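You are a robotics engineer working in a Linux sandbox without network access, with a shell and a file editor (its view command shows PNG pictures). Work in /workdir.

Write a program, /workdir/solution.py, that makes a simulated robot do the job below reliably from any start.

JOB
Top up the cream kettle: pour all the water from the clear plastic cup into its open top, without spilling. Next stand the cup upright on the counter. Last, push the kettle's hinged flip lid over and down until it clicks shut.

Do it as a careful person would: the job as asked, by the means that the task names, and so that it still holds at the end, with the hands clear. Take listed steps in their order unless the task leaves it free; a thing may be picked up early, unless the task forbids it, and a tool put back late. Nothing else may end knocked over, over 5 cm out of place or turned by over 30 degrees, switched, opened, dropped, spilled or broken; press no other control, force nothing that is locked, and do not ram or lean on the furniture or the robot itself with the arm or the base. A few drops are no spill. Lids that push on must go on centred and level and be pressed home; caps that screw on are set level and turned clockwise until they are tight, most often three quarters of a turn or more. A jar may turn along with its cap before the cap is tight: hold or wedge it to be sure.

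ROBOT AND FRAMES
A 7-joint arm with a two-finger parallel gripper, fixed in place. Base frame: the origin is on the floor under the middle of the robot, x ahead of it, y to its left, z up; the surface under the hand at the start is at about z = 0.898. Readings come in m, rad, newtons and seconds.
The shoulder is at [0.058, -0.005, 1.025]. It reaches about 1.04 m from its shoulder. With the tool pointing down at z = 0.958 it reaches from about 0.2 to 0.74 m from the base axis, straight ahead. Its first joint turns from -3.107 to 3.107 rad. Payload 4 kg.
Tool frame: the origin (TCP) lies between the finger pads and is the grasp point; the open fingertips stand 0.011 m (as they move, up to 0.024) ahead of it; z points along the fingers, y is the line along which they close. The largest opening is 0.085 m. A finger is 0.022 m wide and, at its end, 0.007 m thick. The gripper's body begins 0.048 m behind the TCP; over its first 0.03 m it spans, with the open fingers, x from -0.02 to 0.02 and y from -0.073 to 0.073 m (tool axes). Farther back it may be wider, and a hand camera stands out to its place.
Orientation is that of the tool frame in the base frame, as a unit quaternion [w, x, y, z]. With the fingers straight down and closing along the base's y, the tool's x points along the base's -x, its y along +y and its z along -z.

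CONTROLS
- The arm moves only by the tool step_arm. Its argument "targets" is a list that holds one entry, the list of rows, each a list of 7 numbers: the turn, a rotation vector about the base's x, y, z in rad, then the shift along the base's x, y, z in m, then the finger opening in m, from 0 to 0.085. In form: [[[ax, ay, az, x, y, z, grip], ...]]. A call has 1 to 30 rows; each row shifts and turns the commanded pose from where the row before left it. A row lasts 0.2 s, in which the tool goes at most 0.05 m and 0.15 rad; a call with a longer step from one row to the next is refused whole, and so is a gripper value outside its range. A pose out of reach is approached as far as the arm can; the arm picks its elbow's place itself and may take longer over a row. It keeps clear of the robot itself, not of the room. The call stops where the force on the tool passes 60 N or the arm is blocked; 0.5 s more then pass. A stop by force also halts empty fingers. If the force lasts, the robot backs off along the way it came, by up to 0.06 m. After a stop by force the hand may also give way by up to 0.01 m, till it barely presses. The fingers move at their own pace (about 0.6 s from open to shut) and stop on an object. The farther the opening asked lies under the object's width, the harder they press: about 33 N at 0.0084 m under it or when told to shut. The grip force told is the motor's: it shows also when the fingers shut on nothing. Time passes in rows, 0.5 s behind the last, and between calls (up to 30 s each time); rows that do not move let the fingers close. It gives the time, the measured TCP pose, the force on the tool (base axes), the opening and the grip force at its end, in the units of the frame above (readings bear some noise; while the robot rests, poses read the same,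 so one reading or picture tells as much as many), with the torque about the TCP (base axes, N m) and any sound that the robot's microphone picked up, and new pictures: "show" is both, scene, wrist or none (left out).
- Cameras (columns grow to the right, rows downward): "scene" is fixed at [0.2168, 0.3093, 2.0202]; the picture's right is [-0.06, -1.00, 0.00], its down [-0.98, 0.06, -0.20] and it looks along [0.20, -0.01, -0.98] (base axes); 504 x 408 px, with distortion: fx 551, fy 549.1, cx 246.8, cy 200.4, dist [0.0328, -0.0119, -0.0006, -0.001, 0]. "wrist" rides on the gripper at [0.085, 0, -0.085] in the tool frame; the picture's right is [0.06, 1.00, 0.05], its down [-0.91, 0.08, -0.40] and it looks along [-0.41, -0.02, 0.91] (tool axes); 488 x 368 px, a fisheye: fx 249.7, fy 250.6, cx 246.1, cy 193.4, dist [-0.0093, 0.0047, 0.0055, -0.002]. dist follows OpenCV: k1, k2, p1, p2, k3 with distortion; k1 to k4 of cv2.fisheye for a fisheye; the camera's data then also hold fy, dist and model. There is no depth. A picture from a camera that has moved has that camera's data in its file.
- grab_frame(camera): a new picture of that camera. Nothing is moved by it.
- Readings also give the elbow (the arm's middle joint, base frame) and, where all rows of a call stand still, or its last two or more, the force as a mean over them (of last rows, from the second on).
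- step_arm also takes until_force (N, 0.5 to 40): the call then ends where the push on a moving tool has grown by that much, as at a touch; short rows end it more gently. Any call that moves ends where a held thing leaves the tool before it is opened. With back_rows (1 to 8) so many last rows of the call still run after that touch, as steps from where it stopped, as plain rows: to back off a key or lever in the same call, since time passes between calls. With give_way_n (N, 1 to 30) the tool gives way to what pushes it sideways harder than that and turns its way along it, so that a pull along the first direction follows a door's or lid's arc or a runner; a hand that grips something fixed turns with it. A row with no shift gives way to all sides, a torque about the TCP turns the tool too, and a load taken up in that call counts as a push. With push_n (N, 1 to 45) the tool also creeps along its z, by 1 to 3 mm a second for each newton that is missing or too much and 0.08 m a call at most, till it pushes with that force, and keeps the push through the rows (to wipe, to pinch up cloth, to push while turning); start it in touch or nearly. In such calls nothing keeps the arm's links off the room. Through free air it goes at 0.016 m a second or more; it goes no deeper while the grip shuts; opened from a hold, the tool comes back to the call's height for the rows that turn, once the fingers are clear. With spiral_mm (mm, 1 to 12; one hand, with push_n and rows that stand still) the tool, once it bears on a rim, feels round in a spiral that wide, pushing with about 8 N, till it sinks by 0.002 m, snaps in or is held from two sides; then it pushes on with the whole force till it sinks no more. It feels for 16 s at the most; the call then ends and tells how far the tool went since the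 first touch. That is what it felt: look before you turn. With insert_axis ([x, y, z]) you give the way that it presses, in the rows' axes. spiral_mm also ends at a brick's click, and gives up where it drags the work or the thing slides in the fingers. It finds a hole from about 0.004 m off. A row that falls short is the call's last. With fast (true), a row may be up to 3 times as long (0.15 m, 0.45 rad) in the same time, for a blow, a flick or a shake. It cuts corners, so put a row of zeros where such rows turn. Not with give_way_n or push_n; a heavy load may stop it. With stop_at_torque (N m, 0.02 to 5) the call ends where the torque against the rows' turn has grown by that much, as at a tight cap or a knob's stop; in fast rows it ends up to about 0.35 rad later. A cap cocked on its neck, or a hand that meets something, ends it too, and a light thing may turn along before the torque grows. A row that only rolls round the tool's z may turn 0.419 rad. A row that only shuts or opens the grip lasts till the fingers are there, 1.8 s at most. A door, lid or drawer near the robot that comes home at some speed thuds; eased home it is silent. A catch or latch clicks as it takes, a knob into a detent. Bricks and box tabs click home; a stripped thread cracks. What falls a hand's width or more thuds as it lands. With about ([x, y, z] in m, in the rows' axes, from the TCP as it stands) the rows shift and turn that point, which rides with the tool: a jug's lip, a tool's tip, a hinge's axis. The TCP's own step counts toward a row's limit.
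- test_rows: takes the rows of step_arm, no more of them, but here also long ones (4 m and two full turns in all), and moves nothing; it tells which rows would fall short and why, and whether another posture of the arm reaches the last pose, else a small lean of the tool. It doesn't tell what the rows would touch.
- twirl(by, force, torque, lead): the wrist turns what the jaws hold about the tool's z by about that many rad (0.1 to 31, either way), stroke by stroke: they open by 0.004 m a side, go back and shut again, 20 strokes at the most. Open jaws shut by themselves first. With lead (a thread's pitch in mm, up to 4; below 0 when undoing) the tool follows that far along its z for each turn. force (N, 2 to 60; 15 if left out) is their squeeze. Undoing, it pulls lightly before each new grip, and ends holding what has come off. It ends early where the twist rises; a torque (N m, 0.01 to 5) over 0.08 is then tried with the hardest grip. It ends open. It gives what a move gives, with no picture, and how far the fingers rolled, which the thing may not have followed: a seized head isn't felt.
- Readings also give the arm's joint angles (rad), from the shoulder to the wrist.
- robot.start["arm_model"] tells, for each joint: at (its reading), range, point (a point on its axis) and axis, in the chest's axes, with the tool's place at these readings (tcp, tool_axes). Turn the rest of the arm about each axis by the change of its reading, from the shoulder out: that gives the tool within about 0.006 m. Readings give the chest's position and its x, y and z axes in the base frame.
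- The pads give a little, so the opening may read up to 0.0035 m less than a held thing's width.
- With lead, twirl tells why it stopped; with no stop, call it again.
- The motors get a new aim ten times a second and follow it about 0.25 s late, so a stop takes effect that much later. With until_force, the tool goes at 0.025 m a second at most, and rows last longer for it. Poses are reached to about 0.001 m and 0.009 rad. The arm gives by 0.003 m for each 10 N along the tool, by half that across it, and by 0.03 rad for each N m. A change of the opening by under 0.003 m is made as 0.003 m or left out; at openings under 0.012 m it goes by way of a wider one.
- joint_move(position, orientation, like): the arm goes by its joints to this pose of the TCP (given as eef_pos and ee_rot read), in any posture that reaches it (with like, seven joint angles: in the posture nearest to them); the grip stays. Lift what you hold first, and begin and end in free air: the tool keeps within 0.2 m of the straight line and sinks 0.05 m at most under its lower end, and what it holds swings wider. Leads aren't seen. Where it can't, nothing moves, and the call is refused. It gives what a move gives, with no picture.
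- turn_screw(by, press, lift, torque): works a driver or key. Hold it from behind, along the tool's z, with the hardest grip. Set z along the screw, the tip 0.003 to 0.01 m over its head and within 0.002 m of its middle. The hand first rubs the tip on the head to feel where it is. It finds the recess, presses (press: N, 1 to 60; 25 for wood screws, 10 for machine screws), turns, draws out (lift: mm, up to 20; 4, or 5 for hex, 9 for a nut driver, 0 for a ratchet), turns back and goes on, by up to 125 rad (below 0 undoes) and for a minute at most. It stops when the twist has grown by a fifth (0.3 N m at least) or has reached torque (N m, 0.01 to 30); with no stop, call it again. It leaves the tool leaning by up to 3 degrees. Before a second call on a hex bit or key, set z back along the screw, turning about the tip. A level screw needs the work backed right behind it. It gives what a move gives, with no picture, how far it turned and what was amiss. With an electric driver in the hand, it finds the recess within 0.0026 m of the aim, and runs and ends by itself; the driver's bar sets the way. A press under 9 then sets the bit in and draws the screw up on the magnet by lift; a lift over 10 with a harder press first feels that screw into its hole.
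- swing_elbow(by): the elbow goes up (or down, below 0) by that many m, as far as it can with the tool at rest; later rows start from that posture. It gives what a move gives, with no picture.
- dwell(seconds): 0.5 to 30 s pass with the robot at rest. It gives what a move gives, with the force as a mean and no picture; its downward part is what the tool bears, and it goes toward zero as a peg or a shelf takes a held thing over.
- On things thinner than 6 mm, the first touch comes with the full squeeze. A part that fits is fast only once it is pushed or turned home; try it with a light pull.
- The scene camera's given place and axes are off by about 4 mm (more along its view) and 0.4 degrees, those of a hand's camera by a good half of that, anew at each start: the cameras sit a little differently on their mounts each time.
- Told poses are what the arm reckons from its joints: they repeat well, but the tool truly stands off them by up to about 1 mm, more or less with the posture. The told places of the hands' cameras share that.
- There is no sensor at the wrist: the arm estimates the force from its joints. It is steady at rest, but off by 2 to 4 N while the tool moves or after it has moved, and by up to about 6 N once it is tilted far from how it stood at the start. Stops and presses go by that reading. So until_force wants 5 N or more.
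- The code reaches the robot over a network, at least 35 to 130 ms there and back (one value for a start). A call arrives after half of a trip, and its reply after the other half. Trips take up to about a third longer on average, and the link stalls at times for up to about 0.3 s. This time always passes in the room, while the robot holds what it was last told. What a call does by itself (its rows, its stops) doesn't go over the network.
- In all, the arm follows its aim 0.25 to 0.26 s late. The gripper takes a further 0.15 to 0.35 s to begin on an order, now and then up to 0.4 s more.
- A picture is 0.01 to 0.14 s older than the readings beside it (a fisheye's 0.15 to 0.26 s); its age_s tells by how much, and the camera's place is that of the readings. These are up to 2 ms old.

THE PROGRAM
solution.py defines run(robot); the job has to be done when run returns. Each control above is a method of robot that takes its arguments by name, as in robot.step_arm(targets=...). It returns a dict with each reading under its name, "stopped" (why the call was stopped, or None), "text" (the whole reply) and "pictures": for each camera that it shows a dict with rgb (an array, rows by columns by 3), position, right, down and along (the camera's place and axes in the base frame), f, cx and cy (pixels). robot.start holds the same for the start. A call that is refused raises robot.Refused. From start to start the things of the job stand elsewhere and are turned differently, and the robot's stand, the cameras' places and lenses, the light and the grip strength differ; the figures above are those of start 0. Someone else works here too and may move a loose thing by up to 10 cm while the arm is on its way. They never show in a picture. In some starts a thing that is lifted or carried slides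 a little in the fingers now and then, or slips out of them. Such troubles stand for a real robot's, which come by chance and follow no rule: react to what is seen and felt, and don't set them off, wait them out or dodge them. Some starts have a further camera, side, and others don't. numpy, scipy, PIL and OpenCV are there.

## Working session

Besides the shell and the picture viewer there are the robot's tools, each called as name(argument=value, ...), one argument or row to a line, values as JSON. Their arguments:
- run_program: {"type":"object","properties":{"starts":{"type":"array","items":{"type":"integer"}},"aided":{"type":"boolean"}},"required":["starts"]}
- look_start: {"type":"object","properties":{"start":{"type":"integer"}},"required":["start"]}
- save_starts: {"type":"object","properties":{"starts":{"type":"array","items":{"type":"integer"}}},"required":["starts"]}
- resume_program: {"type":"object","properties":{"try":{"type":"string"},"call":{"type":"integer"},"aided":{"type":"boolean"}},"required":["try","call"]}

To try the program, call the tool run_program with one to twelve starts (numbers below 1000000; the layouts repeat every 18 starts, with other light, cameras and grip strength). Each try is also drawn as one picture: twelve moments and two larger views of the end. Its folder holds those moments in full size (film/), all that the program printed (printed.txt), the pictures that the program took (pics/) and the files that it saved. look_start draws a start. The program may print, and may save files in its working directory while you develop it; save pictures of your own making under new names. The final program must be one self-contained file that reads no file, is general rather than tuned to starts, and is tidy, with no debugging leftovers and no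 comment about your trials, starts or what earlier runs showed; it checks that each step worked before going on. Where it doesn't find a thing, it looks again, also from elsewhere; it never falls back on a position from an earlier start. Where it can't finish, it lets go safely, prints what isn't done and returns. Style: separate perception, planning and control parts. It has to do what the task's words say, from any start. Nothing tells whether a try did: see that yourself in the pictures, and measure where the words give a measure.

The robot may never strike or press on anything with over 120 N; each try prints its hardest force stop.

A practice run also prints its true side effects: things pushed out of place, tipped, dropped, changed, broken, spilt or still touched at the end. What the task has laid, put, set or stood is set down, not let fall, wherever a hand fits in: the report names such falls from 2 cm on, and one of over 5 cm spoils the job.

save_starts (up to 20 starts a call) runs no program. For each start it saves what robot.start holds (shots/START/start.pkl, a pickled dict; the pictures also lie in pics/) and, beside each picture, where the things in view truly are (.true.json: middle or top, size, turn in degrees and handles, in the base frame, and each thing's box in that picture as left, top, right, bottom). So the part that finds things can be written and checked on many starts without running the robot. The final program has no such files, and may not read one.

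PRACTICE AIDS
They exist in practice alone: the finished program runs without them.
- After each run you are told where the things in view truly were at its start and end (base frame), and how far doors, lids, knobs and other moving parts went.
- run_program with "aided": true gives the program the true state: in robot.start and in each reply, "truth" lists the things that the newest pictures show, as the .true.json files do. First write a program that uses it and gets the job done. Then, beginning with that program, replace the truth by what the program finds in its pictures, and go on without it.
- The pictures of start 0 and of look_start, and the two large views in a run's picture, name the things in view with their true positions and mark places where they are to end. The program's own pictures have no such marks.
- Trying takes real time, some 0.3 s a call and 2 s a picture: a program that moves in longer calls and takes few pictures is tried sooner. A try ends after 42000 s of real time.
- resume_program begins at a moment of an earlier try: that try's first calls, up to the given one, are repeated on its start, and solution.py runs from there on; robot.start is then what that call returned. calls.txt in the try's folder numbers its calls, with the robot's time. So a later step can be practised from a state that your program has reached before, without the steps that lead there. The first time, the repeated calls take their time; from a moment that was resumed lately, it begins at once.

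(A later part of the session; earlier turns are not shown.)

run_program(
  starts=[989102,590068,207295,938394,963078,229192,602058,989437,461969],
)

```text
start 989102: the program ran to its end; ended at 164 s after 91 calls; force stops 0; side effects: none; picture: runs/024_start989102/film.png
truly, at the start (base frame, m): mixing cup middle [0.373, 0.111, 0.951], turned 40.0 degrees; kettle middle [0.552, 0.372, 1.015], turned -116.0 degrees; break counter top [0.553, -0.201, 0.901], turned -90.0 degrees; kettle lid middle [0.543, 0.352, 1.173], turned to 82.0 degrees (shut 0.0, open 82.0); mug middle [0.48, -0.095, 0.948], turned -134.0 degrees; mug middle [0.415, -0.223, 0.948], turned -112.0 degrees; tea towel middle [0.694, -0.062, 0.903], its own corners [[0.618, 0.015, 0.902], [0.617, 0.009, 0.903], [0.621, 0.009, 0.905], [0.625, 0.012, 0.907]], 27% lying open; mug middle [0.549, -0.318, 0.948], turned -86.0 degrees; kettle switch middle [0.454, 0.392, 0.939], turned to 0.0 degrees (shut 0.0, open 14.0)
truly, at the end (base frame, m): mixing cup middle [0.373, 0.112, 0.951], turned 41.0 degrees; kettle middle [0.552, 0.372, 1.015], turned -116.0 degrees; break counter top [0.553, -0.201, 0.901], turned -90.0 degrees; kettle lid middle [0.564, 0.397, 1.115], turned to -0.0 degrees (shut 0.0, open 82.0); kettle switch middle [0.454, 0.392, 0.939], turned to 0.0 degrees (shut 0.0, open 14.0); kettle base middle [0.567, 0.403, 0.912], turned -107.0 degrees
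truly, parts that move: kettle lid turns from 0 (shut) to 82 (open) degrees: 82 at the start, -0 to 82 on the way, -0 at the end; kettle switch turns from 0 (shut) to 14 (open) degrees: 0 at the start, 0 to 0 on the way, 0 at the end; spare glove drawer slides from 0 (shut) to 376 (open) mm: 0 at the start, 0 to 0 on the way, 0 at the end
Done: water poured, cup stood on the counter, lid shut.

start 590068: the program ran to its end; ended at 163 s after 92 calls; force stops 0; side effects: none; picture: runs/024_start590068/film.png
truly, at the start (base frame, m): mixing cup middle [0.512, 0.068, 0.946], turned 178.0 degrees; kettle middle [0.548, 0.405, 1.01], turned -86.0 degrees; break counter top [0.549, -0.163, 0.896], turned -88.0 degrees; kettle lid middle [0.551, 0.383, 1.169], turned to 82.0 degrees (shut 0.0, open 82.0); mug middle [0.428, -0.114, 0.944], turned -146.0 degrees; mug middle [0.379, -0.233, 0.944], turned -118.0 degrees; tea towel middle [0.683, -0.017, 0.899], its own corners [[0.604, 0.057, 0.897], [0.603, 0.05, 0.899], [0.607, 0.051, 0.901], [0.611, 0.054, 0.903]], 27% lying open; kettle switch middle [0.454, 0.374, 0.934], turned to 0.0 degrees (shut 0.0, open 14.0); mug middle [0.522, -0.33, 0.944], turned -64.0 degrees
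truly, at the end (base frame, m): mixing cup middle [0.512, 0.067, 0.946], turned -172.0 degrees; kettle middle [0.548, 0.405, 1.01], turned -86.0 degrees; break counter top [0.549, -0.163, 0.896], turned -88.0 degrees; kettle lid middle [0.547, 0.433, 1.111], turned to -0.0 degrees (shut 0.0, open 82.0); kettle switch middle [0.454, 0.374, 0.934], turned to 0.0 degrees (shut 0.0, open 14.0); kettle base middle [0.547, 0.435, 0.908], turned -102.0 degrees
truly, parts that move: kettle lid turns from 0 (shut) to 82 (open) degrees: 82 at the start, -0 to 82 on the way, -0 at the end; kettle switch turns from 0 (shut) to 14 (open) degrees: 0 at the start, 0 to 0 on the way, 0 at the end
Done: water poured, cup stood on the counter, lid shut.

start 207295: the program ran to its end; ended at 162 s after 88 calls; force stops 0; side effects: none; picture: runs/024_start207295/film.png
truly, at the start (base frame, m): mixing cup middle [0.347, 0.172, 0.954], turned -18.0 degrees; kettle middle [0.56, 0.372, 1.017], turned -100.0 degrees; kettle lid middle [0.556, 0.35, 1.176], turned to 82.0 degrees (shut 0.0, open 82.0); mug middle [0.467, 0.006, 0.951], turned -135.0 degrees; mug middle [0.444, -0.152, 0.951], turned -133.0 degrees; kettle switch middle [0.46, 0.366, 0.942], turned to 0.0 degrees (shut 0.0, open 14.0); tea towel middle [0.713, -0.051, 0.906], its own corners [[0.634, 0.022, 0.904], [0.634, 0.016, 0.906], [0.638, 0.017, 0.908], [0.642, 0.02, 0.91]], 27% lying open; mug middle [0.49, -0.378, 0.951], turned -47.0 degrees
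truly, at the end (base frame, m): mixing cup middle [0.347, 0.171, 0.954], turned -18.0 degrees; kettle middle [0.56, 0.372, 1.017], turned -100.0 degrees; break counter top [0.579, -0.197, 0.904], turned -88.0 degrees; kettle lid middle [0.565, 0.4, 1.118], turned to -0.0 degrees (shut 0.0, open 82.0); kettle switch middle [0.46, 0.366, 0.942], turned to 0.0 degrees (shut 0.0, open 14.0); kettle base middle [0.565, 0.405, 0.915], turned -84.0 degrees; mug middle [0.467, 0.006, 0.951], turned -135.0 degrees
truly, parts that move: kettle lid turns from 0 (shut) to 82 (open) degrees: 82 at the start, -0 to 82 on the way, -0 at the end; kettle switch turns from 0 (shut) to 14 (open) degrees: 0 at the start, 0 to 0 on the way, 0 at the end; spare glove drawer slides from 0 (shut) to 376 (open) mm: 0 at the start, 0 to 0 on the way, 0 at the end
Done: water poured, cup stood on the counter, lid shut.

start 938394: the program ran to its end; ended at 172 s after 85 calls; force stops 0; side effects: none; picture: runs/024_start938394/film.png
truly, at the start (base frame, m): mixing cup middle [0.316, 0.204, 0.948], turned 153.0 degrees; kettle middle [0.501, 0.445, 1.012], turned -83.0 degrees; break counter top [0.568, -0.125, 0.898], turned -84.0 degrees; kettle lid middle [0.504, 0.423, 1.171], turned to 82.0 degrees (shut 0.0, open 82.0); mug middle [0.461, 0.17, 0.946], turned -41.0 degrees; mug middle [0.404, -0.064, 0.946], turned -49.0 degrees; mug middle [0.555, -0.149, 0.946], turned -108.0 degrees; tea towel middle [0.691, 0.029, 0.901], its own corners [[0.607, 0.097, 0.899], [0.607, 0.091, 0.901], [0.611, 0.092, 0.903], [0.615, 0.095, 0.905]], 27% lying open; kettle switch middle [0.408, 0.409, 0.936], turned to 0.0 degrees (shut 0.0, open 14.0); kettle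 base middle [0.496, 0.471, 0.91], turned -72.0 degrees; tea towel middle [0.718, -0.209, 0.901], its own corners [[0.628, -0.149, 0.899], [0.629, -0.156, 0.901], [0.632, -0.154, 0.903], [0.636, -0.151, 0.905]], 27% lying open
truly, at the end (base frame, m): mixing cup middle [0.316, 0.204, 0.948], turned 160.0 degrees; kettle middle [0.501, 0.445, 1.012], turned -83.0 degrees; break counter top [0.568, -0.125, 0.898], turned -84.0 degrees; kettle lid middle [0.498, 0.473, 1.113], turned to -0.0 degrees (shut 0.0, open 82.0); kettle switch middle [0.408, 0.409, 0.936], turned to 0.0 degrees (shut 0.0, open 14.0); kettle base middle [0.496, 0.471, 0.91], turned -72.0 degrees; mug middle [0.461, 0.17, 0.946], turned -41.0 degrees
truly, parts that move: kettle lid turns from 0 (shut) to 82 (open) degrees: 82 at the start, -0 to 82 on the way, -0 at the end; kettle switch turns from 0 (shut) to 14 (open) degrees: 0 at the start, 0 to 0 on the way, 0 at the end; spare glove drawer slides from 0 (shut) to 376 (open) mm: 0 at the start, 0 to 0 on the way, 0 at the end
Done: water poured, cup stood on the counter, lid shut.

start 963078: the program ran to its end; ended at 147 s after 76 calls; force stops 0; side effects: none; picture: runs/024_start963078/film.png
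truly, at the start (base frame, m): mixing cup middle [0.358, 0.238, 0.947], turned 2.0 degrees; kettle middle [0.601, 0.314, 1.01], turned -93.0 degrees; break counter top [0.533, -0.262, 0.897], turned -96.0 degrees; kettle lid middle [0.6, 0.292, 1.169], turned to 82.0 degrees (shut 0.0, open 82.0); mug middle [0.447, -0.074, 0.944], turned -122.0 degrees; mug middle [0.345, -0.236, 0.944], turned -97.0 degrees; kettle switch middle [0.503, 0.295, 0.934], turned to 0.0 degrees (shut 0.0, open 14.0); tea towel middle [0.688, -0.139, 0.899], its own corners [[0.621, -0.054, 0.897], [0.62, -0.06, 0.899], [0.624, -0.06, 0.901], [0.628, -0.058, 0.903]], 27% lying open
truly, at the end (base frame, m): mixing cup middle [0.359, 0.237, 0.947], turned 2.0 degrees; kettle middle [0.601, 0.314, 1.01], turned -93.0 degrees; break counter top [0.533, -0.262, 0.897], turned -96.0 degrees; kettle lid middle [0.603, 0.342, 1.111], turned to -0.0 degrees (shut 0.0, open 82.0); kettle switch middle [0.503, 0.295, 0.934], turned to 0.0 degrees (shut 0.0, open 14.0); kettle base middle [0.604, 0.351, 0.908], turned -87.0 degrees
truly, parts that move: kettle lid turns from 0 (shut) to 82 (open) degrees: 82 at the start, -0 to 82 on the way, -0 at the end; kettle switch turns from 0 (shut) to 14 (open) degrees: 0 at the start, 0 to 0 on the way, 0 at the end
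Done: water poured, cup stood on the counter, lid shut.

start 229192: the program ran to its end; ended at 153 s after 85 calls; force stops 0; side effects: none; picture: runs/024_start229192/film.png
truly, at the start (base frame, m): mixing cup middle [0.356, 0.483, 0.95], turned -93.0 degrees; kettle middle [0.607, 0.413, 1.014], turned -82.0 degrees; break counter top [0.57, -0.171, 0.9], turned -92.0 degrees; kettle lid middle [0.61, 0.391, 1.172], turned to 82.0 degrees (shut 0.0, open 82.0); mug middle [0.402, -0.045, 0.947], turned -89.0 degrees; mug middle [0.557, 0.057, 0.947], turned -71.0 degrees; mug middle [0.529, -0.228, 0.947], turned -107.0 degrees; kettle switch middle [0.514, 0.376, 0.938], turned to 0.0 degrees (shut 0.0, open 14.0); tea towel middle [0.716, -0.037, 0.903], its own corners [[0.643, 0.043, 0.901], [0.642, 0.037, 0.902], [0.646, 0.037, 0.904], [0.65, 0.04, 0.906]], 27% lying open
truly, at the end (base frame, m): mixing cup middle [0.356, 0.483, 0.95], turned -94.0 degrees; kettle middle [0.607, 0.413, 1.014], turned -82.0 degrees; break counter top [0.57, -0.171, 0.9], turned -92.0 degrees; kettle lid middle [0.604, 0.441, 1.114], turned to -0.0 degrees (shut 0.0, open 82.0); kettle switch middle [0.514, 0.376, 0.938], turned to 0.0 degrees (shut 0.0, open 14.0); kettle base middle [0.604, 0.449, 0.911], turned -83.0 degrees; mug middle [0.557, 0.057, 0.947], turned -71.0 degrees
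truly, parts that move: kettle lid turns from 0 (shut) to 82 (open) degrees: 82 at the start, -0 to 82 on the way, -0 at the end; kettle switch turns from 0 (shut) to 14 (open) degrees: 0 at the start, 0 to 0 on the way, 0 at the end; spare glove drawer slides from 0 (shut) to 376 (open) mm: 0 at the start, 0 to 0 on the way, 0 at the end
Done: water poured, cup stood on the counter, lid shut.

start 602058: the program ran to its end; ended at 162 s after 88 calls; force stops 0; side effects: none; picture: runs/024_start602058/film.png
truly, at the start (base frame, m): mixing cup middle [0.376, 0.198, 0.953], turned 100.0 degrees; kettle middle [0.622, 0.307, 1.017], turned -116.0 degrees; break counter top [0.548, -0.257, 0.903], turned -97.0 degrees; kettle lid middle [0.613, 0.288, 1.175], turned to 81.9 degrees (shut 0.0, open 82.0); mug middle [0.454, -0.073, 0.95], turned -121.0 degrees; mug middle [0.381, -0.24, 0.95], turned -127.0 degrees; mug middle [0.451, -0.363, 0.95], turned -79.0 degrees; tea towel middle [0.703, -0.135, 0.906], its own corners [[0.637, -0.049, 0.904], [0.635, -0.056, 0.906], [0.639, -0.055, 0.907], [0.644, -0.053, 0.909]], 27% lying open; kettle switch middle [0.524, 0.328, 0.941], turned to 0.0 degrees (shut 0.0, open 14.0)
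truly, at the end (base frame, m): mixing cup middle [0.376, 0.199, 0.953], turned 109.0 degrees; kettle middle [0.622, 0.307, 1.017], turned -116.0 degrees; break counter top [0.548, -0.257, 0.903], turned -97.0 degrees; kettle lid middle [0.634, 0.332, 1.118], turned to -0.0 degrees (shut 0.0, open 82.0); kettle switch middle [0.524, 0.328, 0.941], turned to 0.0 degrees (shut 0.0, open 14.0); kettle base middle [0.637, 0.331, 0.914], turned -110.0 degrees
truly, parts that move: kettle lid turns from 0 (shut) to 82 (open) degrees: 81.9 at the start, -0 to 81.9 on the way, -0 at the end; kettle switch turns from 0 (shut) to 14 (open) degrees: 0 at the start, 0 to 0 on the way, 0 at the end; spare glove drawer slides from 0 (shut) to 376 (open) mm: 0 at the start, 0 to 0 on the way, 0 at the end
Done: water poured, cup stood on the counter, lid shut.

start 989437: the program ran to its end; ended at 157 s after 86 calls; force stops 0; side effects: none; picture: runs/024_start989437/film.png
truly, at the start (base frame, m): mixing cup middle [0.484, 0.018, 0.941], turned 29.0 degrees; kettle middle [0.609, 0.208, 1.005], turned -52.0 degrees; kettle lid middle [0.623, 0.191, 1.163], turned to 82.0 degrees (shut 0.0, open 82.0); mug middle [0.579, -0.136, 0.938], turned -111.0 degrees; mug middle [0.541, -0.284, 0.938], turned -46.0 degrees; kettle switch middle [0.547, 0.13, 0.929], turned to 0.0 degrees (shut 0.0, open 14.0); tea towel middle [0.759, -0.239, 0.893], its own corners [[0.679, -0.166, 0.892], [0.679, -0.172, 0.893], [0.683, -0.171, 0.895], [0.687, -0.168, 0.897]], 27% lying open; kettle base middle [0.593, 0.233, 0.902], turned -70.0 degrees; mug middle [0.622, -0.455, 0.938], turned -82.0 degrees
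truly, at the end (base frame, m): mixing cup middle [0.485, 0.018, 0.941], turned 28.0 degrees; kettle middle [0.609, 0.208, 1.005], turned -52.0 degrees; break counter top [0.626, -0.385, 0.891], turned -87.0 degrees; kettle lid middle [0.593, 0.231, 1.105], turned to -0.0 degrees (shut 0.0, open 82.0); kettle switch middle [0.547, 0.13, 0.929], turned to 0.0 degrees (shut 0.0, open 14.0); kettle base middle [0.593, 0.233, 0.902], turned -70.0 degrees; mug middle [0.579, -0.136, 0.938], turned -111.0 degrees
truly, parts that move: kettle lid turns from 0 (shut) to 82 (open) degrees: 82 at the start, -0 to 82 on the way, -0 at the end; kettle switch turns from 0 (shut) to 14 (open) degrees: 0 at the start, 0 to 0 on the way, 0 at the end
Done: water poured, cup stood on the counter, lid shut.

start 461969: the program ran to its end; ended at 189 s after 102 calls; force stops 0; side effects: none; picture: runs/024_start461969/film.png
truly, at the start (base frame, m): mixing cup middle [0.357, 0.205, 0.959], turned 56.0 degrees; kettle middle [0.559, 0.416, 1.023], turned -99.0 degrees; break counter top [0.536, -0.172, 0.909], turned -92.0 degrees; kettle lid middle [0.556, 0.394, 1.181], turned to 81.8 degrees (shut 0.0, open 82.0); mug middle [0.522, -0.044, 0.957], turned -124.0 degrees; mug middle [0.433, -0.256, 0.957], turned -81.0 degrees; tea towel middle [0.68, -0.037, 0.912], its own corners [[0.607, 0.042, 0.91], [0.606, 0.036, 0.912], [0.61, 0.036, 0.913], [0.614, 0.039, 0.916]], 27% lying open; mug middle [0.531, -0.3, 0.957], turned -81.0 degrees; kettle switch middle [0.46, 0.407, 0.947], turned to 0.0 degrees (shut 0.0, open 14.0)
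truly, at the end (base frame, m): mixing cup middle [0.356, 0.206, 0.959], turned 57.0 degrees; kettle middle [0.559, 0.415, 1.023], turned -99.0 degrees; break counter top [0.536, -0.172, 0.909], turned -92.0 degrees; kettle lid middle [0.564, 0.443, 1.124], turned to -0.0 degrees (shut 0.0, open 82.0); kettle switch middle [0.46, 0.406, 0.947], turned to 0.0 degrees (shut 0.0, open 14.0); kettle base middle [0.567, 0.443, 0.921], turned -99.0 degrees
truly, parts that move: kettle lid turns from 0 (shut) to 82 (open) degrees: 81.8 at the start, -0 to 81.8 on the way, -0 at the end; kettle switch turns from 0 (shut) to 14 (open) degrees: 0 at the start, 0 to 0 on the way, 0 at the end; spare glove drawer slides from 0 (shut) to 376 (open) mm: 0 at the start, 0 to 0 on the way, 0 at the end
Done: water poured, cup stood on the counter, lid shut.
```

```bash
cd /workdir && cmp solution.py dev/final_v2.py && echo same && ls runs/024_start989102 runs/024_start989102/pics runs/024_start989102/film && cat runs/024_start989102/calls.txt | cut -c1-110 | sed -n 25,70p; cat dev/review.py
```

```text
same
runs/024_start989102:
calls.txt
film
film.png
pics
printed.txt
solution.py

runs/024_start989102/film:
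00_0s.png
01_12s.png
02_20s.png
03_44s.png
04_56s.png
05_75s.png
06_82s.png
07_102s.png
08_116s.png
09_136s.png
10_150s.png
11_164s.png

runs/024_start989102/pics:
000_scene.json
000_scene.png
000_side.json
000_side.png
000_wrist.json
000_wrist.png
002_wrist.json
002_wrist.png
003_scene.json
003_scene.png
004_side.json
004_side.png
015_wrist.json
015_wrist.png
016_scene.json
016_scene.png
017_side.json
017_side.png
021_wrist.json
021_wrist.png
022_scene.json
022_scene.png
023_side.json
023_side.png
031_wrist.json
031_wrist.png
034_wrist.json
034_wrist.png
036_wrist.json
036_wrist.png
038_wrist.json
038_wrist.png
041_wrist.json
041_wrist.png
046_wrist.json
046_wrist.png
049_wrist.json
049_wrist.png
053_scene.json
053_scene.png
054_side.json
054_side.png
055_wrist.json
055_wrist.png
059_wrist.json
059_wrist.png
066_wrist.json
066_wrist.png
070_wrist.json
070_wrist.png
073_wrist.json
073_wrist.png
080_wrist.json
080_wrist.png
089_wrist.json
089_wrist.png
090_scene.json
090_scene.png
091_side.json
091_side.png
110_wrist.json
110_wrist.png
111_scene.json
111_scene.png
112_side.json
112_side.png
25 53.7 s grab_frame
26 56.5 s step_arm
27 56.5 s grab_frame
28 59.2 s step_arm
29 59.3 s grab_frame
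30 61.2 s step_arm
31 61.2 s grab_frame
32 63.1 s step_arm
33 63.1 s grab_frame
34 65.2 s step_arm
35 66.2 s step_arm
36 67.1 s step_arm
37 68.1 s step_arm
38 68.1 s grab_frame
39 70.0 s step_arm
40 70.0 s grab_frame
41 71.1 s test_rows
42 74.6 s step_arm
43 74.7 s grab_frame
44 74.8 s grab_frame
45 74.9 s grab_frame
46 78.8 s step_arm
47 81.5 s step_arm
48 81.6 s grab_frame
49 87.0 s step_arm
50 90.6 s dwell
51 95.5 s step_arm
52 98.1 s dwell
53 98.2 s grab_frame
54 102.2 s step_arm
55 105.7 s step_arm
56 105.8 s grab_frame
57 109.7 s step_arm
58 109.8 s grab_frame
59 112.0 s step_arm
60 114.7 s step_arm
61 116.0 s step_arm
62 118.2 s step_arm
63 120.0 s step_arm
64 120.0 s grab_frame
65 123.2 s joint_move
66 125.7 s joint_move
67 128.1 s joint_move
68 130.6 s joint_move
69 133.1 s joint_move
70 135.5 s joint_move
from load import *
import re
cols=[]
for n,L in logs(sys.argv[1]+'_*'):
    tags=[t for t,d in L if 'wrist' in d['pictures']]
    last=lambda p:([t for t in tags if t.startswith(p)] or ['start'])[-1]
    c=[draw(vw(L,last(p)),[],None,1) for p in ('bring','pour','check_cup','shut_lid')]
    cv2.putText(c[0],n,(5,30),0,1,(0,255,255),2); cols.append(c)
    T=open(f'/workdir/runs/{n}/trace.txt').read().split('\n')
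    H=np.array([d['hold'][:3,3] for t,d in L if d.get('hold') is not None])
    g=[float(m[1]) for l in T for m in [re.search(r' g 0\.0[678]\d* ([\d.]+)',l)] if m]
    F=lambda l:np.array(eval(re.search(r' f (\[.*?\])',l)[1]))
    pr=[('%.0f'%F(l)[2])+('!' if 'click' in l else '') for l in T if 'press_lid' in l]
    other=max((np.linalg.norm(F(l)),l.split()[1]) for l in T if ' f [' in l and 'press_lid' not in l)
    print(n,'pics',len(tags),'slide',mm(np.ptp(H,axis=0)) if len(H) else '','grip %.0f'%max(g),'press',' '.join(pr),'maxf %.0f %s'%other,[(l.split()[1],re.search(r"heard': '(.*?)'",l)[1]) for l in T if 'heard' in l and 'press_lid' not in l],[l[:80] for l in T if 'REFUSED' in l or 'fall short' in l])
montage([c[i] for i in range(4) for c in cols],'/workdir/dev/z.png',len(cols),int(0.76*min(250,1500//len(cols))),min(250,1500//len(cols)))
```

```bash
cd /workdir && cat > dev/sheet.py <<'EOF'
import sys,glob,cv2,numpy as np
rows=[]
for pat in sys.argv[2:]:
    for d in sorted(glob.glob(f'/workdir/runs/{pat}_*')):
        W=sorted(glob.glob(d+'/pics/*_wrist.png'))
        tiles=[cv2.resize(cv2.imread(W[i]),(244,184),interpolation=cv2.INTER_AREA) for i in (-7,-6,-3,-1)]
        cv2.putText(tiles[0],d.split('start')[-1],(4,18),0,0.6,(0,255,255),2)
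        rows.append(np.hstack(tiles))
if len(rows)%2: rows.append(0*rows[0])
h=len(rows)//2
cv2.imwrite(sys.argv[1],np.hstack([np.vstack(rows[:h]),np.vstack(rows[h:])]))
EOF
python3 dev/sheet.py dev/sheet_a.png 022 024
```

```text
(no output)
```

View /workdir/dev/sheet_a.png

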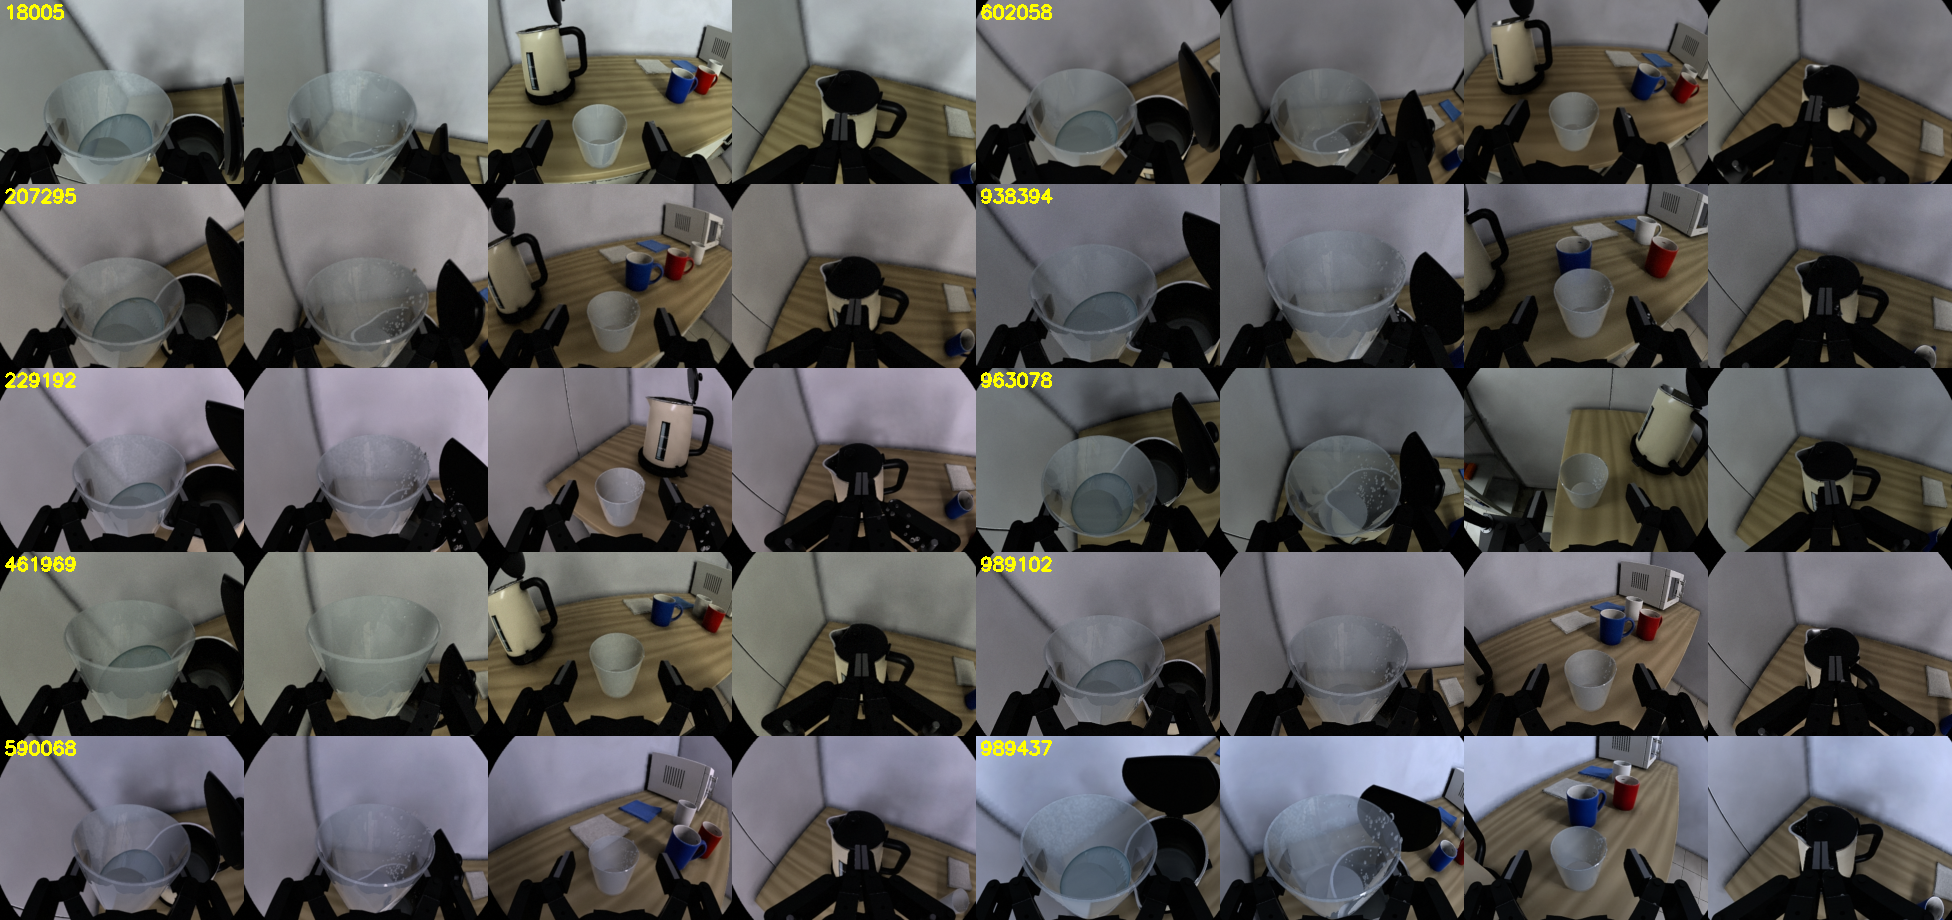

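```bash
cd /workdir && python3 - <<'EOF'
import glob,cv2,numpy as np
rows=[]
for s in ('229192','938394'):
    d=f'runs/024_start{s}'
    W=sorted(glob.glob(d+'/pics/*_wrist.png'))
    print([w.split('/')[-1] for w in W], sorted(x.split('/')[-1] for x in glob.glob(d+'/film/*')))
    rows.append(np.hstack([cv2.imread(W[i]) for i in (-7,-6,-2,-1)]))
im=np.vstack(rows); im=(255*(im/255.)**0.7).astype(np.uint8)
cv2.imwrite('dev/sheet_b.png',im)
EOF
```

```text
['000_wrist.png', '002_wrist.png', '013_wrist.png', '018_wrist.png', '027_wrist.png', '030_wrist.png', '032_wrist.png', '034_wrist.png', '037_wrist.png', '040_wrist.png', '042_wrist.png', '048_wrist.png', '052_wrist.png', '059_wrist.png', '063_wrist.png', '066_wrist.png', '073_wrist.png', '080_wrist.png', '102_wrist.png'] ['00_0s.png', '01_8s.png', '02_26s.png', '03_37s.png', '04_49s.png', '05_64s.png', '06_77s.png', '07_99s.png', '08_112s.png', '09_121s.png', '10_147s.png', '11_153s.png']
['000_wrist.png', '002_wrist.png', '014_wrist.png', '019_wrist.png', '030_wrist.png', '033_wrist.png', '035_wrist.png', '038_wrist.png', '040_wrist.png', '044_wrist.png', '046_wrist.png', '051_wrist.png', '056_wrist.png', '063_wrist.png', '067_wrist.png', '070_wrist.png', '077_wrist.png', '086_wrist.png', '106_wrist.png'] ['00_0s.png', '01_12s.png', '02_21s.png', '03_40s.png', '04_55s.png', '05_66s.png', '06_80s.png', '07_95s.png', '08_118s.png', '09_140s.png', '10_156s.png', '11_172s.png']
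```

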